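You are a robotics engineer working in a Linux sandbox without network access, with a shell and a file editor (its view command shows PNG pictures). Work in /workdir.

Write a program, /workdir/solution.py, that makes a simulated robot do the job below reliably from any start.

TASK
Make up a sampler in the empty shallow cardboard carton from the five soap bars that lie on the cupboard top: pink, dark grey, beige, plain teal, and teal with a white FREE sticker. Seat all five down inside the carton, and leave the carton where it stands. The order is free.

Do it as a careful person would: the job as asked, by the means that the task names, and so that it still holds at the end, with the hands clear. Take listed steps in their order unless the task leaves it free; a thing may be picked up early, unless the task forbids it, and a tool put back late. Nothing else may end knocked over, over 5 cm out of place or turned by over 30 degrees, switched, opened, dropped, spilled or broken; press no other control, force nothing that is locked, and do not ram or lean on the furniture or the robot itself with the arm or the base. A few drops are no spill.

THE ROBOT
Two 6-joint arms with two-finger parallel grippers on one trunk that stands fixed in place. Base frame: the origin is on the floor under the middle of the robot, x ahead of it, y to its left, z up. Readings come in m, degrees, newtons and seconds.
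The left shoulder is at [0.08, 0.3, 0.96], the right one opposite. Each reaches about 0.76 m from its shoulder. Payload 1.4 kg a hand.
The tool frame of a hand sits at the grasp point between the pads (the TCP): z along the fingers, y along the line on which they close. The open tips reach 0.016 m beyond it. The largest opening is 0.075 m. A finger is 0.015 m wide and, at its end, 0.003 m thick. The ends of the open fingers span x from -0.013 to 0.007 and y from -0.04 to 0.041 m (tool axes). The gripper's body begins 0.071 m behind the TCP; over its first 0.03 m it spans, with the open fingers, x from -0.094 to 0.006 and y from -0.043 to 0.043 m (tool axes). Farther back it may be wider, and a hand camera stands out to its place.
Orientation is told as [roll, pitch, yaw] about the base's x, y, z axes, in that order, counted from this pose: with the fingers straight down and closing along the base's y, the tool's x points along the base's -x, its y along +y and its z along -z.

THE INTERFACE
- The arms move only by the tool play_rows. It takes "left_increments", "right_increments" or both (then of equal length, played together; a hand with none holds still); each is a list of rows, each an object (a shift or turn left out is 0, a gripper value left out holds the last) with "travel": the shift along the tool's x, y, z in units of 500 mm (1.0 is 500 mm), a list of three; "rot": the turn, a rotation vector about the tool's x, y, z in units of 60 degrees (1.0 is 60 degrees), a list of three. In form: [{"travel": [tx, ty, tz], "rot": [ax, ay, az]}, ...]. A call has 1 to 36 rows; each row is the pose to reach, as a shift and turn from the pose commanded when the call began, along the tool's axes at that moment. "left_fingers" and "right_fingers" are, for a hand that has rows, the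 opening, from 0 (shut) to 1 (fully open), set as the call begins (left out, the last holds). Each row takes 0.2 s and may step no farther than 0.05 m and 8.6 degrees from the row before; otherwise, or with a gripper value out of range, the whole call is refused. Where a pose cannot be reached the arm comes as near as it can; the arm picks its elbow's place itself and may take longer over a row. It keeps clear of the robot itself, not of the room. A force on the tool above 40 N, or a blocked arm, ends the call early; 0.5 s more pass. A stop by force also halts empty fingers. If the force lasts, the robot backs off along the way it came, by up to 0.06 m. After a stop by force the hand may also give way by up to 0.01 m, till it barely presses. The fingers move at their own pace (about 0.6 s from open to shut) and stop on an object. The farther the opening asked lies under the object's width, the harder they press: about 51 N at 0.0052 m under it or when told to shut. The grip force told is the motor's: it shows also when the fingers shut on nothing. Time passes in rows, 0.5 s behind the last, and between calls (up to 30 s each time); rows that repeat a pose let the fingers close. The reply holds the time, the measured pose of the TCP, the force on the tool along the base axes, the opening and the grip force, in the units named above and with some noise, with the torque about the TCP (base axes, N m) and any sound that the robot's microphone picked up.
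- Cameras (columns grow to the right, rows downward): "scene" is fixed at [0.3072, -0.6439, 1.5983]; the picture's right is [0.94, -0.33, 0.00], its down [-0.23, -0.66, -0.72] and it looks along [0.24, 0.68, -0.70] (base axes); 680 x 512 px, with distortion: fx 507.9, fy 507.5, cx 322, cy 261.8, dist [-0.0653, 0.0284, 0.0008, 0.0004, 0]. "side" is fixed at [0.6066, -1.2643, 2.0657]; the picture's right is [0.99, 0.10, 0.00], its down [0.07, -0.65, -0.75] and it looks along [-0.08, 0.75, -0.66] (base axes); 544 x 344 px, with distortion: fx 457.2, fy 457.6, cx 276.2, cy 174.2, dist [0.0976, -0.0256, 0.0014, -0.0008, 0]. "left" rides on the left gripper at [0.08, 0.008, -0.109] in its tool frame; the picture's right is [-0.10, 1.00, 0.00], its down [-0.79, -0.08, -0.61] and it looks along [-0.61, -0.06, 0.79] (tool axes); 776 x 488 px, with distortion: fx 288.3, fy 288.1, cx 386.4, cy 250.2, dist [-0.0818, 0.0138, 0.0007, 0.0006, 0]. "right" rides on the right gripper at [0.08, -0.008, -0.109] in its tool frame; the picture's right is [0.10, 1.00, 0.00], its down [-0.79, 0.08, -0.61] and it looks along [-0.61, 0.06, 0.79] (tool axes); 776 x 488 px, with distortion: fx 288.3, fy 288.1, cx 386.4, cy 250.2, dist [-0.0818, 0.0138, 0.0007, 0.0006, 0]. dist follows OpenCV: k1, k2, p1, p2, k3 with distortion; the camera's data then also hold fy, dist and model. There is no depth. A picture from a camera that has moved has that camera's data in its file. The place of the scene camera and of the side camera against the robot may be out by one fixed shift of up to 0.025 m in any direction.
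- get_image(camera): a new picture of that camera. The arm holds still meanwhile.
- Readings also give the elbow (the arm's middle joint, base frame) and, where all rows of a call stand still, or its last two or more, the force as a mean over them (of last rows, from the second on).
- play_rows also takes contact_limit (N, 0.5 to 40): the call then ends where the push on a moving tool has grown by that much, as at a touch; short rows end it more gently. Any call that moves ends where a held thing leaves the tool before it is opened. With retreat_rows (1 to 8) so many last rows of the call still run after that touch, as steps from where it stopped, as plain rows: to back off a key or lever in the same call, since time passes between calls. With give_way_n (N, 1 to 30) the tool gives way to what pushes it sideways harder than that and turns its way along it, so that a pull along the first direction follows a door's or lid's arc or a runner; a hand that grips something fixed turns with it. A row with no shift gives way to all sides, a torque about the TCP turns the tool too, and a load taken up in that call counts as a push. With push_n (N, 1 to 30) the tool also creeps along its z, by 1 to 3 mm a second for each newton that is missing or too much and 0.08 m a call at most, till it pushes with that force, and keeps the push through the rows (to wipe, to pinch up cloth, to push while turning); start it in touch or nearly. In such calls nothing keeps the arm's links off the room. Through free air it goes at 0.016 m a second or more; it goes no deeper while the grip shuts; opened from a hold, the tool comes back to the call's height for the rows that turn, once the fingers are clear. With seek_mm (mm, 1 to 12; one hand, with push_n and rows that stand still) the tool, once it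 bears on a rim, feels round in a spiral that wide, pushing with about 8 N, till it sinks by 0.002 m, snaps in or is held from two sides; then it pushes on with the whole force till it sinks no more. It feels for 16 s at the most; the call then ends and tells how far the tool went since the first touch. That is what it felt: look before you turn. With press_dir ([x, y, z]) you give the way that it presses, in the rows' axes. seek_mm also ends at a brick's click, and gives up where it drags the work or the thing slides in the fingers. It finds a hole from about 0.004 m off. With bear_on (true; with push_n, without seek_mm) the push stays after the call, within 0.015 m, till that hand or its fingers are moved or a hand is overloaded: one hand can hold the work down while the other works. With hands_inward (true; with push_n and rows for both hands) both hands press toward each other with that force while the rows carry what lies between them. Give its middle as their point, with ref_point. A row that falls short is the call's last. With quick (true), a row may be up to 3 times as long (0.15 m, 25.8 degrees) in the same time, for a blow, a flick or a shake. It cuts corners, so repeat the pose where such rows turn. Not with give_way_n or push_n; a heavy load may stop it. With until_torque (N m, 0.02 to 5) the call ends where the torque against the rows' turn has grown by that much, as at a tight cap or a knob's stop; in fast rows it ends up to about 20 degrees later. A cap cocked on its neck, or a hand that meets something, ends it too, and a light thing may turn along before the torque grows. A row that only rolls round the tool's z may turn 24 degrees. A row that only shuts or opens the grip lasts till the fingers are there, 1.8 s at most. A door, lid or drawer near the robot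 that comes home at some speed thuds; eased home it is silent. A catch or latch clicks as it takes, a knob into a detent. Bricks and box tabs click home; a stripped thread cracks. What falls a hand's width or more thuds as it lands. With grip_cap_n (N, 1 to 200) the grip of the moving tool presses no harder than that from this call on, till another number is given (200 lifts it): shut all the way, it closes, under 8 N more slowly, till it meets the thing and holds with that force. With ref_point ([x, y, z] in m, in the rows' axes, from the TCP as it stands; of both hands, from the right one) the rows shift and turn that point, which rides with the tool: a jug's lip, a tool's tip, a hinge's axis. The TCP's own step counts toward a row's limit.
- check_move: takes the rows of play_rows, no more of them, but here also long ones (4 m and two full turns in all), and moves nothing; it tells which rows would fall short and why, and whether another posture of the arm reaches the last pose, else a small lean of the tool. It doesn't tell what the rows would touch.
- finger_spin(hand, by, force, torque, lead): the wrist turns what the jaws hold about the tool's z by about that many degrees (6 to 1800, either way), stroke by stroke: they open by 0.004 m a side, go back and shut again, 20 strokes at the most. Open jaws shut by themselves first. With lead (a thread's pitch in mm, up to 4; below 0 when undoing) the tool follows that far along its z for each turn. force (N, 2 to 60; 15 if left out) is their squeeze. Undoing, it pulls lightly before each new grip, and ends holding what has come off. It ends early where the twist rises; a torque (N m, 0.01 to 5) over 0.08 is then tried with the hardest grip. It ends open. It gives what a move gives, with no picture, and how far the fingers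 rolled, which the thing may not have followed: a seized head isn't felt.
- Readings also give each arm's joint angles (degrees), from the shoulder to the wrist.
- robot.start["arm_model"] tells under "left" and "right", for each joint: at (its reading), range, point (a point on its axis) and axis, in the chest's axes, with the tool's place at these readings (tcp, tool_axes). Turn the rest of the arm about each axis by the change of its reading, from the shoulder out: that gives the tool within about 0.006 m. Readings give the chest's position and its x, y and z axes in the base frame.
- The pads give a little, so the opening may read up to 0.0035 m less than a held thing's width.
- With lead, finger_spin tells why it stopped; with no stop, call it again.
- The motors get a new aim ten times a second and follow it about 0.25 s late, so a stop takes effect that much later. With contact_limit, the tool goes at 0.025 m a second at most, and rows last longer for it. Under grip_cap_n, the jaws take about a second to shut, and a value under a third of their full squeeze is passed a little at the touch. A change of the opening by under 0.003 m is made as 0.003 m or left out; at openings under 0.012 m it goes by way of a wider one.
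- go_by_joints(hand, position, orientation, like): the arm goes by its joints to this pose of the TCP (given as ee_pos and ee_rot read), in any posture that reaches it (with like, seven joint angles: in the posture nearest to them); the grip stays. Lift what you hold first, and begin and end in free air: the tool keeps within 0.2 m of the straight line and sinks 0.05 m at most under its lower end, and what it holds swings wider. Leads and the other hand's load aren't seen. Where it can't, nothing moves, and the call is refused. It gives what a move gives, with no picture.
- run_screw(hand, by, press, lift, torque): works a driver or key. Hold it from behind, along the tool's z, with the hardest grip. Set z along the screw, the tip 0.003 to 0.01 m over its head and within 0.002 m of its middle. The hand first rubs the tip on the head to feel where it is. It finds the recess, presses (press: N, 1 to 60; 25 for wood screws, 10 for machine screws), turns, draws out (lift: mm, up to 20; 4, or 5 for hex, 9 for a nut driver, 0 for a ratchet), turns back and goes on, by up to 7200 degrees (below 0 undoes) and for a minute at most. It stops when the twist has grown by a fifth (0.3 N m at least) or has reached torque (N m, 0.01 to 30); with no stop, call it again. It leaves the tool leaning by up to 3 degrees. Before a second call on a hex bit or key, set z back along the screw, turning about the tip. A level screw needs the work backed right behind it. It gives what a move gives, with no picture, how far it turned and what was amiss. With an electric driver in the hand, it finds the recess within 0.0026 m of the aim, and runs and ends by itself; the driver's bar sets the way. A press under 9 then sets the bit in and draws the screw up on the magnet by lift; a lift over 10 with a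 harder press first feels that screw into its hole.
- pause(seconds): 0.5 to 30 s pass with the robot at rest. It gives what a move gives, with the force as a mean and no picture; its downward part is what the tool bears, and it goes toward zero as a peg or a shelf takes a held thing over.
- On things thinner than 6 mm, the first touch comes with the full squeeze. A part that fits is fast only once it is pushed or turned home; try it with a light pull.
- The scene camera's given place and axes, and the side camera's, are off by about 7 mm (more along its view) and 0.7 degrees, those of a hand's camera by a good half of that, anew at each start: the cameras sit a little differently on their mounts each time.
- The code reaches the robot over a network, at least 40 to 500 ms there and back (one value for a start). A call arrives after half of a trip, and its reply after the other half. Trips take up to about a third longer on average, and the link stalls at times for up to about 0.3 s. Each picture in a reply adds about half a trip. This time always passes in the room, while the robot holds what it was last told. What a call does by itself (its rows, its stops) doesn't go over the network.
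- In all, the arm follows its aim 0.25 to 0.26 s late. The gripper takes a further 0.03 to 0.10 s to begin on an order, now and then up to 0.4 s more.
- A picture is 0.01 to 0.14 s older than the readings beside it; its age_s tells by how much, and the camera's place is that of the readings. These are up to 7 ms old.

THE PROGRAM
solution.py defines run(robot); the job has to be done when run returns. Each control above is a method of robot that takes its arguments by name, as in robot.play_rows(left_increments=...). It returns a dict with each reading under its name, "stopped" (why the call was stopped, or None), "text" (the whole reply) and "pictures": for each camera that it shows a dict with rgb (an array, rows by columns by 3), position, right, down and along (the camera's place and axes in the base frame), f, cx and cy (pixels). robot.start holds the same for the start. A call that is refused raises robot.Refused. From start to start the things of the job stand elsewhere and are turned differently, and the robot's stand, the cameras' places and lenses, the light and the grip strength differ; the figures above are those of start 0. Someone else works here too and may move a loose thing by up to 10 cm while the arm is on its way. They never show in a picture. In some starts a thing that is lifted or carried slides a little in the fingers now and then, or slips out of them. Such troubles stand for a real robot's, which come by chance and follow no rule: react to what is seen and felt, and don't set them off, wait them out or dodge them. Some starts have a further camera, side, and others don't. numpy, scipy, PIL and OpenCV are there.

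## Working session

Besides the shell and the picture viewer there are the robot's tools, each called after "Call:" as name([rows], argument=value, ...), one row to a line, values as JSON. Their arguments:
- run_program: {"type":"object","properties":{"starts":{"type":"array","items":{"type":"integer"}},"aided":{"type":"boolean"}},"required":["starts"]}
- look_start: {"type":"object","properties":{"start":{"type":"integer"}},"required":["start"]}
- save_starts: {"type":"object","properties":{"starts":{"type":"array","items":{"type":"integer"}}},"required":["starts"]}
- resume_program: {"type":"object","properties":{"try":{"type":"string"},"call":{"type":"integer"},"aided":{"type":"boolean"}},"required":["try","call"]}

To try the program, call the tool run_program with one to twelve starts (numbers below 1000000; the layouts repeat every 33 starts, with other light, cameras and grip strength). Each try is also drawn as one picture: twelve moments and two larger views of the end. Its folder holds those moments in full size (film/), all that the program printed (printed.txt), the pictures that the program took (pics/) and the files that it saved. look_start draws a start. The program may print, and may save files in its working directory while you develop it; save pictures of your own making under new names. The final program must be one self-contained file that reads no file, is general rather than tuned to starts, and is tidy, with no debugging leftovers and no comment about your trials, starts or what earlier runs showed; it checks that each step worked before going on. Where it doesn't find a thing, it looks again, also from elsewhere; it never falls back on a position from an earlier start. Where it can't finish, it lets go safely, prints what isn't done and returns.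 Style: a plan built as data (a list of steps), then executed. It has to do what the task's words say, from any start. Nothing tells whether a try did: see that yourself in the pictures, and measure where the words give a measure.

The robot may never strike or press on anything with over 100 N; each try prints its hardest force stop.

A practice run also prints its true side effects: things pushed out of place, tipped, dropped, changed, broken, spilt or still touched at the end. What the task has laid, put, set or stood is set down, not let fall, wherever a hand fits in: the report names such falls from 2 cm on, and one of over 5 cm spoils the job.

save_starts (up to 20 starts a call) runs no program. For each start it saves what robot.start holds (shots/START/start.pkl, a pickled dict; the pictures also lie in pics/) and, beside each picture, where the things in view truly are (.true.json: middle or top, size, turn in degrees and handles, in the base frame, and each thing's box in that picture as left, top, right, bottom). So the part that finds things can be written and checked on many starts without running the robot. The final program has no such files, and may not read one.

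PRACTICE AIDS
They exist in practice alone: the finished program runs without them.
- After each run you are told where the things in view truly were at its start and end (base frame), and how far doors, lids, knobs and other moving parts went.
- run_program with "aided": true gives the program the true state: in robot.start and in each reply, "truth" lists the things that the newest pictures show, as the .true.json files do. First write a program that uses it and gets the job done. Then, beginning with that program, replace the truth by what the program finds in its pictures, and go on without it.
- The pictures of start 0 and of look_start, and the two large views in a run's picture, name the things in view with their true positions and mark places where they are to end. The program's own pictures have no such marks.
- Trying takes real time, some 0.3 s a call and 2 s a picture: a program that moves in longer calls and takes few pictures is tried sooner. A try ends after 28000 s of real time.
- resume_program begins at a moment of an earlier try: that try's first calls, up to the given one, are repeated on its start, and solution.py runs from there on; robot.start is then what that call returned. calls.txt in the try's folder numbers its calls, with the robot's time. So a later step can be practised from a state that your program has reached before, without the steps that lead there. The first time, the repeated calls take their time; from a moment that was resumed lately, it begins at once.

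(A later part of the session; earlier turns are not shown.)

Call:
run_program(starts=[0,13,14], aided=true)

```text
start 0: the program ran to its end; ended at 82 s after 49 calls; force stops 0; side effects: none; picture: runs/007_start0/film.png
truly, at the start (base frame, m): soap bar middle [0.476, 0.223, 0.87], turned 94.0 degrees; soap carton middle [0.67, 0.019, 0.891], turned 8.0 degrees; soap bar middle [0.494, -0.327, 0.87], turned -94.0 degrees; soap bar middle [0.586, 0.347, 0.87], turned 12.0 degrees; soap bar middle [0.726, 0.278, 0.87], turned -88.0 degrees; stickered soap bar middle [0.606, -0.298, 0.87], turned 69.0 degrees; right cupboard door middle [0.431, -0.424, 0.67], turned to 0.0 degrees (shut 0.0, open 108.0); left cupboard door middle [0.431, 0.124, 0.67], turned to 0.0 degrees (shut 0.0, open 108.0); kitchen scale tare button middle [0.514, -0.565, 0.879], slid to -0.0 (shut 0.0, open 0.002); kitchen scale middle [0.6, -0.51, 0.869], turned -90.0 degrees; rubber stamp middle [0.802, -0.35, 0.899], turned -90.0 degrees
truly, at the end (base frame, m): soap bar middle [0.476, 0.223, 0.87], turned 94.0 degrees; soap carton middle [0.67, 0.019, 0.891], turned 8.0 degrees; soap bar middle [0.494, -0.327, 0.87], turned -94.0 degrees; soap bar middle [0.583, 0.351, 0.87], turned 14.0 degrees; soap bar middle [0.589, 0.252, 0.87], turned -36.0 degrees; stickered soap bar middle [0.606, -0.298, 0.87], turned 69.0 degrees; kitchen scale tare button middle [0.514, -0.565, 0.879], slid to -0.0 (shut 0.0, open 0.002); kitchen scale middle [0.6, -0.51, 0.869], turned -90.0 degrees; left cupboard door middle [0.431, 0.124, 0.67], turned to 0.0 degrees (shut 0.0, open 108.0); right cupboard door middle [0.431, -0.424, 0.67], turned to 0.0 degrees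 (shut 0.0, open 108.0)
truly, parts that move: right cupboard door turns from 0 (shut) to 108 (open) degrees: 0 at the start, 0 to 0 on the way, 0 at the end; left cupboard door turns from 0 (shut) to 108 (open) degrees: 0 at the start, 0 to 0 on the way, 0 at the end; kitchen scale tare button slides from 0 (shut) to 2 (open) mm: -0 at the start, -0 to -0 on the way, -0 at the end

start 13: the program ran to its end; ended at 55 s after 34 calls; force stops 0; side effects: none; picture: runs/007_start13/film.png
truly, at the start (base frame, m): soap bar middle [0.479, 0.225, 0.87], turned 41.0 degrees; soap carton middle [0.577, 0.005, 0.891], turned -20.0 degrees; soap bar middle [0.612, -0.348, 0.87], turned 30.0 degrees; soap bar middle [0.451, 0.346, 0.87], turned 15.0 degrees; soap bar middle [0.724, 0.204, 0.87], turned -81.0 degrees; stickered soap bar middle [0.451, -0.2, 0.87], turned 115.0 degrees; right cupboard door middle [0.381, -0.424, 0.67], turned to 0.0 degrees (shut 0.0, open 108.0); kitchen scale middle [0.55, -0.51, 0.869], turned -90.0 degrees; kitchen scale tare button middle [0.464, -0.565, 0.879], slid to -0.0 (shut 0.0, open 0.002); left cupboard door middle [0.381, 0.124, 0.67], turned to 0.0 degrees (shut 0.0, open 108.0); rubber stamp middle [0.752, -0.35, 0.899], turned -90.0 degrees
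truly, at the end (base frame, m): soap bar middle [0.479, 0.225, 0.87], turned 41.0 degrees; soap carton middle [0.577, 0.005, 0.891], turned -20.0 degrees; soap bar middle [0.612, -0.348, 0.87], turned 30.0 degrees; soap bar middle [0.451, 0.346, 0.87], turned 15.0 degrees; soap bar middle [0.654, 0.205, 0.87], turned -48.0 degrees; stickered soap bar middle [0.451, -0.2, 0.87], turned 115.0 degrees; kitchen scale tare button middle [0.464, -0.565, 0.879], slid to -0.0 (shut 0.0, open 0.002); kitchen scale middle [0.55, -0.51, 0.869], turned -90.0 degrees; right cupboard door middle [0.381, -0.424, 0.67], turned to 0.0 degrees (shut 0.0, open 108.0); left cupboard door middle [0.381, 0.124, 0.67], turned to 0.0 degrees (shut 0.0, open 108.0)
truly, parts that move: right cupboard door turns from 0 (shut) to 108 (open) degrees: 0 at the start, 0 to 0 on the way, 0 at the end; kitchen scale tare button slides from 0 (shut) to 2 (open) mm: -0 at the start, -0 to -0 on the way, -0 at the end; left cupboard door turns from 0 (shut) to 108 (open) degrees: 0 at the start, 0 to 0 on the way, 0 at the end

start 14: the program ran to its end; ended at 69 s after 34 calls; force stops 0; side effects: none; picture: runs/007_start14/film.png
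truly, at the start (base frame, m): soap bar middle [0.536, 0.222, 0.87], turned 71.0 degrees; soap carton middle [0.5, 0.01, 0.891], turned -90.0 degrees; soap bar middle [0.521, -0.318, 0.87], turned 4.0 degrees; soap bar middle [0.557, 0.343, 0.87], turned 179.0 degrees; soap bar middle [0.665, 0.165, 0.87], turned 84.0 degrees; stickered soap bar middle [0.468, -0.211, 0.87], turned -154.0 degrees; right cupboard door middle [0.381, -0.424, 0.67], turned to 0.0 degrees (shut 0.0, open 108.0); kitchen scale middle [0.55, -0.51, 0.869], turned -90.0 degrees; left cupboard door middle [0.381, 0.124, 0.67], turned to 0.0 degrees (shut 0.0, open 108.0); rubber stamp middle [0.752, -0.35, 0.899], turned -90.0 degrees
truly, at the end (base frame, m): soap bar middle [0.514, 0.225, 0.87], turned 69.0 degrees; soap carton middle [0.495, 0.008, 0.891], turned -88.0 degrees; soap bar middle [0.521, -0.318, 0.87], turned 4.0 degrees; soap bar middle [0.557, 0.343, 0.87], turned 179.0 degrees; soap bar middle [0.591, 0.171, 0.87], turned 111.0 degrees; stickered soap bar middle [0.468, -0.211, 0.87], turned -154.0 degrees; kitchen scale tare button middle [0.464, -0.565, 0.879], slid to -0.0 (shut 0.0, open 0.002); kitchen scale middle [0.55, -0.51, 0.869], turned -90.0 degrees; right cupboard door middle [0.381, -0.424, 0.67], turned to 0.0 degrees (shut 0.0, open 108.0); left cupboard door middle [0.381, 0.124, 0.67], turned to 0.0 degrees (shut 0.0, open 108.0)
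truly, parts that move: right cupboard door turns from 0 (shut) to 108 (open) degrees: 0 at the start, 0 to 0 on the way, 0 at the end; left cupboard door turns from 0 (shut) to 108 (open) degrees: 0 at the start, 0 to 0 on the way, 0 at the end; kitchen scale tare button slides from 0 (shut) to 2 (open) mm: -0 at the start, -0 to -0 on the way, -0 at the end
```

```bash
cd /workdir/runs && for d in 007*; do echo $d; cut -c1-110 $d/log.txt; done
```

```text
007_start0
survey 14s ['ptbc', 'pbc', 'ptbc', 'tbc', 'ptbc', 'tdc']
  truth [0.726, 0.278, 0.87] -88.0
grips []
cost 2.4579276674925308 lean 54.00000000000002
over tcp [765.6 304.5 949.8] err [-1.8  1.   3. ] [-0.2  0.3 -0. ] F [-15.0, -0.2, -1.1] w 0.0 38.2
down tcp [774.4 304.4 921.6] err [-1.1  0.8 39. ] [-0.1 -0.8 -0. ] F [1.7, 0.2, 0.5] w 0.0 37.9
down tcp [773.8 304.3 895.2] err [-1.6  0.7 12.6] [-0.  -0.4  0.1] F [-6.4, 0.9, 0.9] w 0.0 38.4
down tcp [774.5 304.5 882.2] err [-0.9  0.9 -0.4] [0.1 0.2 0.2] F [-6.4, 0.4, 1.0] w 0.0 38.2
down tcp [775.9 303.7 880.9] err [ 0.5  0.1 -1.7] [ 0.1  0.2 -0. ] F [-7.5, 0.7, 0.6] w 0.0 38.6
pull tcp [757.  304.9 881.4] err [5.3 0.3 0.1] [ 0.3 -1.5 -0.1] F [0.4, 0.2, 1.6] w 0.0 38.1
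pull tcp [728.7 304.7 881.1] err [ 0.8 -1.   1.1] [ 0.2 -0.  -0.1] F [6.2, 0.3, -0.2] w 0.0 38.5
pull tcp [704.9 306.  881.1] err [ 0.6 -0.8  2.3] [ 0.2 -0.2 -0. ] F [6.9, -0.6, -0.3] w 0.0 37.6
pull tcp [682.  305.9 881.1] err [ 1.5 -1.8  3.5] [-0.1 -0.4 -0.2] F [5.6, -1.1, -0.1] w 0.0 38.4
  truth [0.64, 0.27, 0.87] -74.0
grips []
cost 1.4330966964093275 lean 27.00000000000001
over tcp [655.1 293.7 949.9] err [0.7 0.9 0.1] [ 0.1 -0.   0.2] F [-14.7, -1.5, -4.0] w 0.0 37.9
down tcp [666.8 293.3 916.2] err [-15.7   0.8  35.3] [-0.3  0.1  0. ] F [-5.8, 0.0, 0.2] w 0.0 38.0
down tcp [674.8 292.3 891.1] err [-7.6 -0.2 10.2] [-0.3  0.7 -0. ] F [-7.5, 0.0, -1.1] w 0.0 38.2
down tcp [684.3 292.7 882.2] err [1.9 0.2 1.3] [-0.1 -0.1 -0.1] F [-8.0, -0.7, -0.9] w 0.0 38.0
down tcp [683.9 292.5 876.9] err [ 1.5  0.  -4. ] [-0.2 -0.  -0.1] F [3.0, 1.2, 0.8] w 0.0 38.1
pull tcp [662.2 293.5 876.5] err [ 3.5 -0.1 -4.4] [-0.1 -0.3  0.1] F [8.2, 0.5, -1.0] w 0.0 37.8
pull tcp [632.5 292.4 878.3] err [-2.6 -2.4 -2.6] [0.  0.3 0.1] F [5.6, -0.5, -0.9] w 0.0 37.9
pull tcp [612.9 295.7 883.2] err [ 1.4 -0.2  2.4] [0.1 0.1 0.2] F [5.7, -0.4, -0.5] w 0.0 37.8
pull tcp [590.8 298.4 884.5] err [3.  1.3 3.7] [ 0.2 -1.  -0.1] F [6.9, -0.5, 0.2] w 0.0 37.9
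  truth [0.589, 0.252, 0.87] -36.0
007_start13
survey 14s ['tpbc', 'pbc', 'pbc', 'tc', 'tpbc', 'tpsc']
  truth [0.724, 0.204, 0.87] -81.0
grips []
cost 2.2168488464756733 lean 54.00000000000002
over tcp [754.8 240.9 929.9] err [ -2.8  -1.5 -16.9] [ 0.1  1.3 -0.2] F [17.5, -1.0, 0.5] w 0.0 43.6
down tcp [756.4 246.3 913.9] err [-1.2  3.8 31.1] [0.  0.5 0.3] F [9.1, -0.3, 0.7] w 0.0 43.6
down tcp [761.4 243.6 912.7] err [ 3.8  1.1 29.9] [-0.2 -1.7  0.1] F [3.2, -1.2, 0.9] w 0.0 43.9
down tcp [758.6 243.3 885.4] err [1.  0.8 2.7] [-0.  -0.4  0.1] F [3.4, -0.4, 2.1] w 0.0 43.4
down tcp [757.3 243.  882. ] err [-0.3  0.5 -0.7] [-0.  -0.   0.1] F [2.6, 0.7, 1.3] w 0.0 44.2
pull tcp [739.5 245.1 881.8] err [ 5.4 -0.6  0.3] [-0.2 -1.2  0.1] F [7.9, -0.6, 0.4] w 0.0 43.8
pull tcp [710.1 248.  881.5] err [-0.5 -0.8  1.3] [-0.2 -0.7  0.1] F [6.9, -0.3, -0.3] w 0.0 43.8
pull tcp [689.  250.2 881.3] err [ 1.8 -1.7  2.3] [ 0.1  0.1 -0. ] F [6.2, -1.9, 0.6] w 0.0 43.9
pull tcp [664.1 254.6 880.6] err [ 0.5 -0.5  2.9] [-0.  -0.   0.1] F [4.8, -1.1, -0.3] w 0.0 43.7
  truth [0.654, 0.205, 0.87] -48.0
grips [(37, 0), (37, 0.018), (37, 0.035), (46, 0), (46, 0.018), (46, 0.035)]
007_start14
survey 10s ['bpt', 'bp', 'bpt', 't', 'bpt', 'pts']
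  truth [0.665, 0.165, 0.87] 84.0
grips []
cost 1.555342424415784 lean 38.00000000000003
over tcp [699.7 219.6 946.1] err [-0.9  1.  -2.6] [ 0.1  0.4 -0.1] F [-2.3, 1.4, -1.2] w 0.0 42.1
down tcp [704.5 218.2 917.3] err [-4.1  0.7 37.8] [0.2 0.1 0. ] F [-3.3, 1.5, 0.5] w 0.0 41.9
down tcp [708.7 217.6 895.1] err [ 0.2  0.  15.5] [ 0.2 -0.5  0. ] F [-0.4, 0.6, 2.2] w 0.0 41.8
down tcp [708.7 217.4 879.3] err [ 0.1 -0.1 -0.3] [ 0.2 -0.1  0. ] F [3.3, -0.8, 2.4] w 0.0 41.8
down tcp [708.3 217.7 877.8] err [-0.3  0.2 -1.7] [0.1 0.1 0.1] F [2.1, -0.7, 0.9] w 0.0 41.5
pull tcp [691.5 222.8 878.2] err [ 6.2  0.4 -1.4] [-0.4 -1.4  0.1] F [10.9, -1.9, 1.2] w 0.0 41.6
pull tcp [661.2 226.6 877.6] err [-0.9 -0.6 -1.9] [ 0.1  0.7 -0.1] F [6.3, -0.7, 1.3] w 0.0 42.1
pull tcp [639.1 231.5 879.2] err [ 0.2 -0.6 -0.4] [-0.   0.3 -0. ] F [6.2, -0.8, 1.0] w 0.0 41.8
pull tcp [615.7 236.7 880.3] err [ 0.1 -0.2  0.8] [-0.1 -0.3 -0.1] F [6.2, -0.7, 0.1] w 0.0 41.8
  truth [0.591, 0.171, 0.87] 111.0
grips [(26, 0), (26, 0.018), (26, 0.035), (37, 0), (37, 0.018), (37, 0.035), (46, 0), (46, 0.018), (46, 0.035)
```

```bash
cd /workdir; ls; ls src dev runs; wc -l src/*; cat src/10_geometry.py
```

```text
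dev
pics
runs
shots
solution.py
src
start0
view
dev:
ana0.py
ana1.py
ana2.py
ana3.py
base.py
build.py
cal.pkl
cam.py
chk.py
devfit.py
kin.py
labels.pkl
lib.py
mont.py
outl.py
outl0.pkl
outl1.pkl
outl2.py
probe1.py
probe2.py
probe3.py
pts.pkl
t2.py
t3.py
t4.py
t5.py
t_survey.py
t_view.py
truecam.pkl
truth.py
vis0.py
x1.py
x2.py
x3.py
xbase.py

runs:
002_start0
003_start0
004_start12
004_start14
004_start7
004_start8
005_start0
006_start0
007_start0
007_start13
007_start14

src:
10_geometry.py
20_vision.py
30_world.py
40_reach.py
60_motion.py
  164 src/10_geometry.py
  333 src/20_vision.py
  147 src/30_world.py
  170 src/40_reach.py
   79 src/60_motion.py
  893 total
"""Pack five soap bars into the shallow carton, flat and in two layers.

The hand cameras find the bars (by their labels) and the carton (by its outline), and every
picture also refines a model of each arm's errors. From what has been seen a plan is built as a
list of steps. The steps are executed and checked one by one, and the plan is built anew
whenever the world turns out to differ from it.
"""
import functools
import itertools
from collections import namedtuple

import cv2
import numpy as np
from scipy.spatial.transform import Rotation

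NAMES = ("pink", "dark grey", "beige", "plain teal", "stickered teal")
TOP = 0.86                                    # height of the cupboard top
BAR = np.array([0.0575, 0.0305, 0.0105])      # half sizes
CARTON = np.array([0.131, 0.079, 0.030])
WALL = 0.003
FLOOR, RIM = TOP + WALL, TOP + 2 * CARTON[2]
OPEN = 0.075
UP = np.array([0.0, 0.0, 1.0])


# ---------------------------------------------------------------------------------- geometry

def rigid(turn=(0, 0, 0), shift=(0, 0, 0)):
    """4 x 4 pose (or a stack of them) from a rotation vector and a shift."""
    turn, shift = np.broadcast_arrays(np.array(turn, float), np.array(shift, float))
    pose = np.zeros(turn.shape[:-1] + (4, 4))
    pose[..., :3, :3] = Rotation.from_rotvec(turn.reshape(-1, 3).copy()).as_matrix().reshape(turn.shape + (3,))
    pose[..., :3, 3], pose[..., 3, 3] = shift, 1
    return pose


def screw(x):
    return rigid(x[:3], x[3:])


def unscrew(pose):
    return np.r_[Rotation.from_matrix(pose[:3, :3]).as_rotvec(), pose[:3, 3]]


def inv(pose):
    return np.linalg.inv(pose)


def put(pose, points):
    """Points given in the frame of pose, told in the frame that pose is given in."""
    return points @ np.swapaxes(pose[..., :3, :3], -1, -2) + pose[..., None, :3, 3]


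def adjoint(pose):
    turn, shift = pose[:3, :3], pose[:3, 3]
    return np.block([[turn, np.zeros((3, 3))], [np.cross(shift, turn.T).T, turn]])


def flat(x, y, z, yaw):
    return rigid((0, 0, yaw), (x, y, z))


def yaw_of(pose):
    return np.arctan2(pose[..., 1, 0], pose[..., 0, 0])


def shifted(pose, by):
    return rigid(shift=by) @ pose


def lattice(*axes):
    return np.stack(np.meshgrid(*axes, indexing="ij"), -1).reshape(-1, len(axes))


def corners(half):
    return lattice(*[(-h, h) for h in half])


def solids_of(name, pose):
    """A thing as a list of boxes (pose, half sizes)."""
    if name != "carton":
        return [(pose, BAR)]
    walls = []
    for axis, sign in itertools.product((0, 1), (-1, 1)):
        half, middle = CARTON.copy(), np.zeros(3)
        half[axis], middle[axis] = WALL / 2, sign * (CARTON[axis] - WALL / 2)
        walls.append((pose @ rigid(shift=middle), half))
    return walls


class Arm:
    """Kinematics of one arm, with the errors between its readings and the truth."""

    AXES = np.array([[0, 0, 1], [0, 1, 0], [0, 1, 0], [0, 1, 0], [1, 0, 0], [0, 0, 1]], float)
    LINKS = np.array([[0.02, 0, 0], [0, 0, 0.264], [-0.06, 0, 0.245], [0, 0, 0.074],
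                      [0, 0, 0], [0.044, 0, 0.1663]])
    LOW = np.radians([-100, -80, 31, -84, -80, -112])
    HIGH = np.radians([100, 110, 165, 84, 80, 112])
    # Spread of the errors: base (turn, shift), joint zeros, camera mount (turn, shift).
    SPREAD = np.r_[[0.015] * 3, [0.012] * 3, np.radians([1, 1.5, 1.5, 4, 4, 4]),
                   [0.006] * 3, [0.004] * 3]

    def __init__(self, name, start):
        self.name, self.side = name, 1 if name == "left" else -1
        self.foot = np.array([0.06, 0.3 * self.side, start["chest position"][2]])
        self.mount = inv(self.reading(start)) @ camera_pose(start["pictures"][name])
        self.base, self.zeros, self.seat = np.eye(4), np.zeros(6), np.eye(4)

    def reading(self, reply):
        turn = Rotation.from_euler("xyz", reply[self.name + "_ee_rot"], degrees=True)
        return rigid(turn.as_rotvec(), reply[self.name + "_ee_pos"]) @ rigid((0, np.pi, 0))

    def frames(self, joints):
        frames = [rigid(shift=self.foot)]
        for turn, link in zip(rigid(self.AXES * joints[:, None]), rigid(shift=self.LINKS)):
            frames.append(frames[-1] @ turn @ link)
        return frames

    def invert(self, pose):
        """Joint angles of the ideal arm; out of reach, the elbow comes out straight."""
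        turn = pose[..., :3, :3]
        wrist = pose[..., :3, 3] - turn @ self.LINKS[5] - self.foot
        swing = np.arctan2(wrist[..., 1], wrist[..., 0])
        cos, sin = np.cos(swing)[..., None], np.sin(swing)[..., None]
        ahead = cos * turn[..., 0, :] + sin * turn[..., 1, :]
        across = cos * turn[..., 1, :] - sin * turn[..., 0, :]
        pitch = np.arctan2(ahead[..., 2], turn[..., 2, 2]) % (2 * np.pi)
        out = np.hypot(wrist[..., 0], wrist[..., 1]) - self.LINKS[0, 0] - self.LINKS[3, 2] * np.sin(pitch)
        up = wrist[..., 2] - self.LINKS[3, 2] * np.cos(pitch)
        upper, fore = np.linalg.norm(self.LINKS[1:3], axis=1)
        bend = np.arccos(np.clip((out**2 + up**2 - upper**2 - fore**2) / (2 * upper * fore), -1, 1))
        shoulder = np.arctan2(out, up) - np.arctan2(fore * np.sin(bend), upper + fore * np.cos(bend))
        elbow = bend - np.arctan2(self.LINKS[2, 0], self.LINKS[2, 2])
        return np.stack([swing, shoulder, elbow, pitch - shoulder - elbow,
                         -np.arcsin(np.clip(across[..., 2], -1, 1)),
                         np.arctan2(across[..., 0], across[..., 1])], -1)

    def tool(self, joints):
        """Where the tool truly is at these joint readings."""
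        return self.base @ self.frames(joints + self.zeros)[-1]

    def camera(self, joints):
        return self.tool(joints) @ self.mount @ self.seat

    def joints_for(self, pose):
        return self.invert(inv(self.base) @ pose) - self.zeros

    def slack(self, pose):
        """How far the joints stay within their range, as read and in truth (radians)."""
        joints = self.joints_for(pose)
        return np.min([np.minimum(q - self.LOW, self.HIGH - q).min(-1)
                       for q in (joints, joints + self.zeros)], axis=0)


def camera_pose(picture):
    axes = np.column_stack([picture["right"], picture["down"], picture["along"]])
    return rigid(Rotation.from_matrix(axes).as_rotvec(), picture["position"])


def hand_pose(point, heading, lean=0.0, tilt=0.0):
    """Tool pose whose fingers point down, leant towards heading and tilted sideways."""
    heading, lean, tilt = (np.asarray(a, float)[..., None] for a in (heading, lean, tilt))
    x, y, z = np.eye(3)
    return rigid(heading * z, point) @ rigid(tilt * x) @ rigid((np.pi - lean) * y)
```

```bash
cd /workdir; cat src/20_vision.py
```

```text
# ------------------------------------------------------------------------------------ vision

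# The open gripper's outline as its own camera sees it (left hand, tool frame, mm).
OUTLINE = (
    [(6.9, -39.2, 10.8), (6.9, -44.5, -16.1), (7.0, -60.9, -54.8), (7.1, -60.9, -62.4)],
    [(5.9, -60.8, -63.3), (-41.5, -61.3, -62.8)],
    [(5.6, -37.5, 13.6), (-1.2, -37.6, 15.8), (-9.6, -37.5, 12.4), (-48.6, -37.6, -44.0)],
    [(-0.6, -19.2, -71.1), (-1.3, 1.0, -70.8)],
    [(7.0, 2.5, -74.4), (6.9, 2.2, -67.7)],
    [(7.5, 4.6, -65.3), (7.2, 26.4, -65.1)],
    [(5.8, 37.5, 13.1), (-1.0, 37.5, 16.0), (-11.3, 37.3, 10.1), (-40.3, 37.7, -32.2)],
    [(7.0, 39.4, 10.6), (7.4, 44.3, -16.7), (6.8, 59.2, -51.0), (6.4, 59.7, -71.1)])
# One finger in slices from tip to root: tool z, least tool x, thickness.
FINGER = np.array([[0.016, -0.003, 0.003], [0.012, -0.011, 0.003], [-0.016, -0.030, 0.0075],
                   [-0.044, -0.050, 0.019], [-0.055, -0.090, 0.0235], [-0.071, -0.094, 0.0235]])
FINGER_EDGE = 0.007                           # greatest tool x of a finger

# The wrapper's print (bar frame, mm): white shapes, the brand's letters, the sticker.
WHITE = (
    [(-28.3, 20.4), (-18.1, 20.4), (-13.5, 15.5), (-15.9, 13.8), (-18.2, 15.6), (-18.2, 5.3),
     (-27.9, 5.3), (-27.9, 15.5), (-30.0, 13.7), (-32.4, 15.5)],
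    [(-5.4, 19.9), (8.0, 19.8), (8.7, 5.1), (-4.9, 5.0)],
    [(19.8, 20.0), (24.2, 20.0), (24.2, 11.3), (29.0, 9.1), (28.0, 5.8), (20.0, 8.7)],
    [(-57, -11.8), (57, -12.0), (57, -22.3), (-57, -22.3)])
BRAND = (
    [(-25, -1.9), (-27.6, -0.7), (-30.2, -2.2), (-24.8, -5.8), (-27.4, -7.3), (-30.5, -6)],
    [(-22, -0.8), (-22, -6), (-19.1, -7.4), (-16.1, -6), (-16.1, -0.8)],
    [(-12.9, -0.8), (-8.7, -1), (-6.9, -4.2), (-8.7, -7.2), (-12.9, -7.3), (-12.9, -0.8)],
    [(-4.1, -0.9), (0, -1.1), (1.9, -4.2), (0, -7.2), (-4.1, -7.4), (-4.1, -0.9)],
    [(4.9, -0.9), (4.9, -7.4), (9.9, -7.5)],
    [(15.1, -0.9), (17.9, -2.1), (17.9, -6.3), (15.1, -7.6), (12.3, -6.2), (12.3, -2.1), (15.1, -0.9)],
    [(20.7, -1), (23, -7.4), (25.5, -1.3), (28, -7.5), (30.4, -1.1)])
LABEL_Z, LABEL_HALF = 0.010, np.array([0.045, 0.025])
# Tint of each wrapper against its white: log(red / green), log(green / blue).
TINTS = {"pink": (0.36, -0.18), "dark grey": (-0.08, -0.12), "beige": (0.08, 0.32), "teal": (-0.7, 0.03)}

CELL = 0.0025                                 # top view of the work area
PLAN_ORIGIN, PLAN_SHAPE = np.array([0.2, -0.7]), (320, 560)
PLAN = (lattice(*map(np.arange, PLAN_SHAPE)) * CELL + PLAN_ORIGIN).reshape(PLAN_SHAPE + (2,))

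# What a picture says about a pose: its normal equations there, and how well it matched.
Fit = namedtuple("Fit", "pose hessian gradient quality name")


def blur(image, across, down=None):
    return cv2.GaussianBlur(image, (0, 0), sigmaX=across, sigmaY=down or across)


def sample(image, uv):
    uv = np.float32(uv)
    return cv2.remap(image, uv[..., 0], uv[..., 1], cv2.INTER_LINEAR)


@functools.lru_cache(maxsize=100)
def label_image(blur_x, blur_y):
    """Layers of the print at 0.5 mm a pixel: white shapes, brand, sticker, the sort's own word."""
    def layer(shapes=(), strokes=(), box=None):
        image = np.zeros((257, 481), np.uint8)
        if box:
            shapes = [[box[:2], (box[2], box[1]), box[2:], (box[0], box[3])]]
        shapes, strokes = ([np.int32((np.array(p) + (60, 32)) * 64) for p in group] for group in (shapes, strokes))
        cv2.fillPoly(image, shapes, 1, shift=4)
        cv2.polylines(image, strokes, False, 1, 6, shift=4)
        return np.float32(image[::2, ::2])

    white = layer(WHITE)
    small_print = (0.7 * layer(box=(-43.6, -20.1, -31.2, -13.7)) + 0.3 * layer(box=(-5.4, -18.6, 23.7, -15.6))
                   + 0.5 * layer(box=(29.4, -18.8, 43.7, -15.0)))
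    sticker = np.maximum(white, layer(box=(-0.4, 2.7, 36.0, 18.5))) - white - 0.9 * layer(box=(7, 5.2, 28.5, 16))
    layers = [white - small_print, layer(strokes=BRAND), sticker, layer(box=(-31.2, -20.2, -12.1, -13.8))]
    return blur(np.dstack(layers), blur_x, blur_y)


def label_at(xy, blur_xy):
    return sample(label_image(*np.maximum(np.round(blur_xy / 0.00025), 1) / 2), (xy + (0.060, 0.032)) / 0.0005)


def finger_points(width):
    """Corner points of the slices of both fingers, shaped (2, slices, 4, 3)."""
    one = np.array([[(x, width / 2 + y, z) for x in (back, FINGER_EDGE) for y in (0, thick)]
                    for z, back, thick in FINGER])
    return np.array([one, one * (1, -1, 1)])


def along_edges(edges, spacing):
    """Points and unit tangents along straight edges."""
    points, tangents = [], []
    for a, b in edges:
        length = np.linalg.norm(b - a)
        count = max(2, int(length / spacing))
        points.append(a + np.outer((np.arange(count) + 0.5) / count, b - a))
        tangents.append(np.tile((b - a) / length, (count, 1)))
    return np.vstack(points), np.vstack(tangents)


def descend(measure, pose, scales, spread=(0.06, 0.012)):
    """Gauss-Newton on a pose from coarse to fine, loosely held to where it began."""
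    prior, begin, fit = np.diag(np.repeat(spread, 3) ** -2.0), inv(pose), None
    for scale in scales:
        fit = measure(pose, scale)
        if fit is None:
            break
        pose = pose @ screw(-np.linalg.solve(fit.hessian + prior, fit.gradient + prior @ unscrew(begin @ pose)))
    return fit


class View:
    """One picture of a hand camera."""

    def __init__(self, arm, picture, width):
        self.arm, self.width, self.rgb = arm, width, picture["rgb"]
        self.joints = arm.invert(camera_pose(picture) @ inv(arm.mount))
        self.focal = np.array([picture["f"], picture.get("fy", picture["f"])])
        self.centre = np.array([picture["cx"], picture["cy"]]) - 0.5
        self.lens = picture.get("dist", [0] * 5)
        self.wobble, self.sightings, self.pose = np.eye(4), [], None
        self.locate()

    def locate(self):
        self.pose = self.arm.camera(self.joints) @ self.wobble

    def pixels(self, points):
        """Where points of the camera's frame show in the picture."""
        k1, k2, p1, p2, k3 = self.lens
        x, y = np.moveaxis(points[..., :2] / np.maximum(points[..., 2:], 1e-3), -1, 0)
        r = np.minimum(x * x + y * y, 6)
        gain = 1 + r * (k1 + r * (k2 + r * k3))
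        bent = np.stack([x * gain + 2 * p1 * x * y + p2 * (r + 2 * x * x),
                         y * gain + 2 * p2 * x * y + p1 * (r + 2 * y * y)], -1)
        return np.clip(bent * self.focal + self.centre, -9999, 9999)

    def project(self, points, pose=np.eye(4)):
        return self.pixels(put(inv(self.pose) @ pose, points))


class Reader:
    """Finds bars and the carton in one view."""

    def __init__(self, view):
        self.view = view
        colour = np.float32(view.rgb)
        self.white, self.soft = colour.min(2) - 0.4 * colour.max(2), blur(colour, 0.7)
        self.tint = -np.diff(np.log(blur(colour, 1.0) + 10), axis=2)
        rows, columns = self.white.shape
        fingers = view.pixels(put(inv(view.arm.mount @ view.arm.seat), finger_points(view.width)))
        hand = np.zeros((rows, columns), np.uint8)
        body = np.vstack([fingers[:, -1].reshape(-1, 2), [(columns / 3, rows), (columns / 1.5, rows)]])
        for part in (*fingers, body):
            cv2.fillConvexPoly(hand, cv2.convexHull(np.int32(part.reshape(-1, 2))), 1)
        self.tint -= np.median(self.tint[hand > 0], axis=0)           # the gripper is neutral grey
        self.free = np.float32(cv2.dilate(hand, np.ones((11, 11), np.uint8)) == 0)

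    def visible(self, points, solids):
        """Which points (base frame) are in the picture and behind neither hand nor solids."""
        clear = sample(self.free, self.view.project(points)) > 0.99
        for pose, half in solids:
            eye = put(inv(pose), self.view.pose[None, :3, 3])[0]
            ray = put(inv(pose), points) - eye + 1e-9
            near, far = (-half - eye) / ray, (half - eye) / ray
            enter, leave = np.minimum(near, far).max(-1), np.maximum(near, far).min(-1)
            clear &= (enter > leave) | (enter > 1) | (leave < 0)
        return clear

    def from_above(self, image, z, steepness=0.35):
        """The image laid out on the plane at height z, and where that is worth anything."""
        points = np.dstack([PLAN, np.full(PLAN_SHAPE, z)])
        uv, eye = self.view.project(points), self.view.pose[:3, 3]
        steep = eye[2] - z > steepness * np.linalg.norm(points - eye, axis=2)
        return sample(image, uv), steep & (sample(self.free, uv) > 0.99)

    def label_seeds(self):
        """Poses at which the top view looks like a label, best first."""
        plan, valid = self.from_above(self.white, TOP + 0.022)
        weight = np.float32(valid)
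        plan = (blur(plan * weight, 0.8) / (blur(weight, 0.8) + 1e-3)
                - blur(plan * weight, 4) / (blur(weight, 4) + 1e-3)) * weight
        left, top, width, height = cv2.boundingRect(np.uint8(valid))
        if min(width, height) < 20:
            return []
        plan = plan[top:top + height, left:left + width]
        offsets = lattice(*[np.arange(-20, 21) * CELL] * 2).reshape(41, 41, 2)
        yaws, scores = np.radians(np.arange(0, 360, 10)), []
        for yaw in yaws:
            xy = offsets @ flat(0, 0, 0, yaw)[:2, :2]
            window = np.float32((abs(xy) < LABEL_HALF - 0.002).all(2))
            pattern = (label_at(xy, np.full(2, 0.0025)) - label_at(xy, np.full(2, 0.01)))[..., 0] * window
            energy = cv2.filter2D(plan**2, -1, window) + 4 * window.sum()
            scores.append(cv2.filter2D(plan, -1, pattern / np.linalg.norm(pattern)) / np.sqrt(energy))
        best, which = np.max(scores, 0), np.argmax(scores, 0)
        peaks = np.argwhere((best == cv2.dilate(best, np.ones((9, 9)))) & (best > 0.42))
        peaks = sorted(map(tuple, peaks), key=lambda at: -best[at])[:10]
        return [flat(*PLAN[top + at[0], left + at[1]], TOP + BAR[2], yaws[which[at]]) for at in peaks]

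    def fit_bar(self, pose, solids):
        fit = descend(lambda at, scale: self.match_label(at, scale / 1000, solids), pose,
                      (5, 5, 4, 3, 3, 2, 2, 1, 1, 0.5, 0.5, 0.5))
        return fit if fit and fit.quality > 0.8 else None

    def match_label(self, pose, smooth, solids):
        """Compare the picture with the print of a bar at this pose."""
        eye = (inv(pose) @ self.view.pose)[:3, 3]
        cross = self.view.project(np.array([[0, 0, LABEL_Z], [1e-3, 0, LABEL_Z], [0, 1e-3, LABEL_Z]]), pose)
        footprint = 1e-3 * np.linalg.norm(np.linalg.pinv(cross[1:] - cross[0]), axis=0)
        if eye[2] < LABEL_Z + 0.01 or not 1e-4 < footprint.max() < 0.005:
            return None
        step = np.clip(max(footprint.min(), smooth / 2), 0.0006, 0.002)
        xs, ys = (np.arange(-int(h / step), int(h / step) + 1) * step for h in LABEL_HALF)
        points = lattice(xs, ys, [LABEL_Z]).reshape(len(xs), len(ys), 3)
        seen = self.visible(put(pose, points), solids)
        if seen.mean() < 0.4:
            return None
        uv, layers = self.view.project(points, pose), label_at(points[..., :2], footprint)
        white, printed = sample(self.white, uv), seen & (layers[..., 0] > 0.6)
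        if printed.any():
            glare = np.float32(white > 1.2 * np.percentile(white[printed], 40) + 5)
            seen &= blur(glare, 0.003 / step) < 0.08 + 30 * smooth**1.2
        if seen.mean() < 0.35:
            return None
        weight = np.float32(seen)[..., None]
        stack = np.dstack([white, layers, weight]) * weight
        fine, coarse = (blur(stack, s / step) for s in (smooth, smooth + 0.009))
        stack = fine[..., :5] / (fine[..., 5:] + 1e-3) - coarse[..., :5] / (coarse[..., 5:] + 1e-3)
        shown, basis, trust = stack[seen][:, 0], stack[seen][:, 1:], 1.0
        for _ in range(3):
            solver = np.linalg.solve((basis.T * trust) @ basis + np.eye(4) * 0.05, basis.T * trust)
            gains = solver @ shown
            misfit = shown - basis @ gains
            noise = max(1.48 * np.median(abs(misfit)), 0.04 * abs(gains[0]), 0.4)
            trust = 1 / (1 + (misfit / (2.4 * noise)) ** 2)
        if gains[0] < 3:
            return None
        slope = np.dstack(np.gradient(stack @ np.r_[1, gains] / 2, step))[seen]
        rays = points[seen] - eye
        slope = np.c_[slope, -(slope * rays[:, :2]).sum(1) / rays[:, 2]]
        change = np.c_[np.cross(points[seen], slope), slope]
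        change -= basis @ (solver @ change)
        weighted = change.T * trust * step**2 / (16 * np.prod(np.hypot(footprint, smooth)) + 2e-5) / noise**2
        return Fit(pose, weighted @ change, weighted @ misfit, np.corrcoef(shown, basis @ gains)[0, 1],
                   self.name_bar(sample(self.tint, uv)[seen], layers[seen], gains))

    @staticmethod
    def name_bar(tint, layers, gains):
        """Which bar this is; just "teal" where the sticker's place is hidden."""
        body = np.median(tint[abs(layers).sum(1) < 0.3], axis=0) if (abs(layers).sum(1) < 0.3).any() else 0
        name = min(TINTS, key=lambda n: min(np.linalg.norm(body - np.multiply(TINTS[n], k)) for k in (0.5, 1)))
        if name == "teal" and (abs(layers[:, 2]) > 0.2).mean() > 0.03:
            return "stickered teal" if gains[2] > 0.35 * gains[0] else "plain teal"
        return name

    def carton_votes(self):
        """Top view: above zero under cardboard, below zero on anything else, zero if unseen."""
        card = np.float32((self.tint[..., 1] > 0.36) & (self.tint[..., 0] > 0.05)) - 0.4
        low, high = (self.from_above(card, z, 0.25) for z in (TOP, RIM))
        return np.minimum(low[0], high[0]) * (low[1] & high[1])

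    def fit_carton(self, pose, solids):
        def measure(at, reach):
            eye = (inv(at) @ self.view.pose)[:3, 3]
            ends = corners(CARTON)
            outline = [(a, b) for a, b in itertools.combinations(ends, 2)
                       if (a != b).sum() == 1 and ((np.sign(a) * eye > CARTON) & (a == b)).sum() == 1]
            points, tangents = along_edges(outline, 0.005)
            seen = self.visible(put(at, points)[None], solids)[0]
            return match_edges(self.view, self.soft, at, points[seen], tangents[seen], reach,
                               self.tint[..., 1], self.free) if seen.sum() > 25 else None

        fit = descend(measure, pose, (14, 12, 8, 8, 5, 4, 3, 3, 3))
        return fit._replace(name="carton") if fit and fit.quality > 0.65 else None


def edge_frames(view, pose, points, tangents):
    """Pixels of edge points, their normals in the picture, and how the pixels move with the points."""
    uv = view.project(points, pose)
    moves = np.stack([(view.project(points + axis * 1e-4, pose) - uv) / 1e-4 for axis in np.eye(3)], -1)
    normals = np.einsum("nij,nj->ni", moves, tangents)[:, ::-1] * (1, -1)
    return uv, normals / (np.linalg.norm(normals, axis=1, keepdims=True) + 1e-9), moves


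def match_edges(view, image, pose, points, tangents, reach, inner=None, free=None):
    """Compare model edges with the nearest strong edges; inner is an image that is higher inside."""
    uv, normals, moves = edge_frames(view, pose, points, tangents)
    normals *= np.sign(np.einsum("ni,nij,nj->n", normals, moves, points))[:, None]
    steps = np.arange(-reach - 3, reach + 3.1, 0.5)
    lines = uv[:, None] + steps[:, None] * normals[:, None]
    profile, steps = sample(image, lines), steps[6:-6]
    strength = np.linalg.norm(profile[:, 5:-7] - profile[:, 7:-5], axis=2)
    drop, usable = np.ones_like(strength), np.ones(len(uv), bool)
    if inner is not None:
        drop, usable = sample(inner, lines), sample(free, lines).min(1) > 0.99
        drop = np.clip(drop[:, :-12] - drop[:, 12:], 0, 0.3)
    rows = np.arange(len(uv))
    peak = np.clip((strength * drop * np.exp(-0.5 * (steps / reach) ** 2)).argmax(1), 1, len(steps) - 2)
    before, at, after = (strength[rows, peak + k] for k in (-1, 0, 1))
    offset = steps[peak] + 0.5 * np.clip(0.5 * (before - after) / np.minimum(before - 2 * at + after, -1e-6), -1, 1)
    found = usable & (drop[rows, peak] > 0.12)
    if found.sum() < 20:
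        return None
    slope, noise = np.einsum("ni,nij->nj", normals, moves), max(0.5, reach / 4)
    change = np.c_[np.cross(points, slope), slope]
    weighted = change.T * found * 0.4 / (noise**2 + (offset / 2) ** 2)
    return Fit(pose, weighted @ change, -weighted @ offset, (found & (abs(offset) < 1.5)).sum() / usable.sum(), None)


def fit_gripper(views):
    """Where the open gripper sits in its camera's frame, from the mean of several views."""
    view, arm = views[0], views[0].arm
    image = blur(np.mean([v.rgb for v in views], axis=0, dtype=np.float32), 0.8)
    lines = [np.array(line) * (1, arm.side, 1) / 1000 for line in OUTLINE]
    points, tangents = along_edges([edge for line in lines for edge in zip(line, line[1:])], 0.002)
    pose = view.pose @ inv(arm.mount)
    normals = edge_frames(view, pose, points, tangents)[1][::3]
    shifts = lattice(*[np.linspace(-0.015, 0.015, 25)] * 3)
    uv = view.project(points[::3] + shifts[:, None], pose)
    strength = np.linalg.norm(sample(image, uv + 2 * normals) - sample(image, uv - 2 * normals), axis=2)
    pose = pose @ rigid(shift=shifts[np.minimum(strength, 20).mean(1).argmax()])
    fit = descend(lambda at, reach: match_edges(view, image, at, points, tangents, reach),
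                  pose, (5, 4, 3, 2, 2), (0.008, 0.004))
    return fit._replace(pose=inv(view.pose) @ fit.pose) if fit and fit.quality > 0.7 else None


def find_carton(votes):
    """The pose at which the carton's footprint gathers most votes, or None."""
    offsets = lattice(*[np.arange(-62, 63) * CELL] * 2).reshape(125, 125, 2)
    best, pose = 0.12, None
    for yaw in np.radians(np.arange(0, 180, 4)):
        window = np.float32((abs(offsets @ flat(0, 0, 0, yaw)[:2, :2]) < CARTON[:2]).all(2))
        score = cv2.filter2D(np.float32(votes), -1, window / window.sum(), borderType=cv2.BORDER_CONSTANT)
        at = np.unravel_index(score.argmax(), PLAN_SHAPE)
        if score[at] > best:
            best, pose = score[at], flat(*PLAN[at], TOP + CARTON[2], yaw)
    return pose
```

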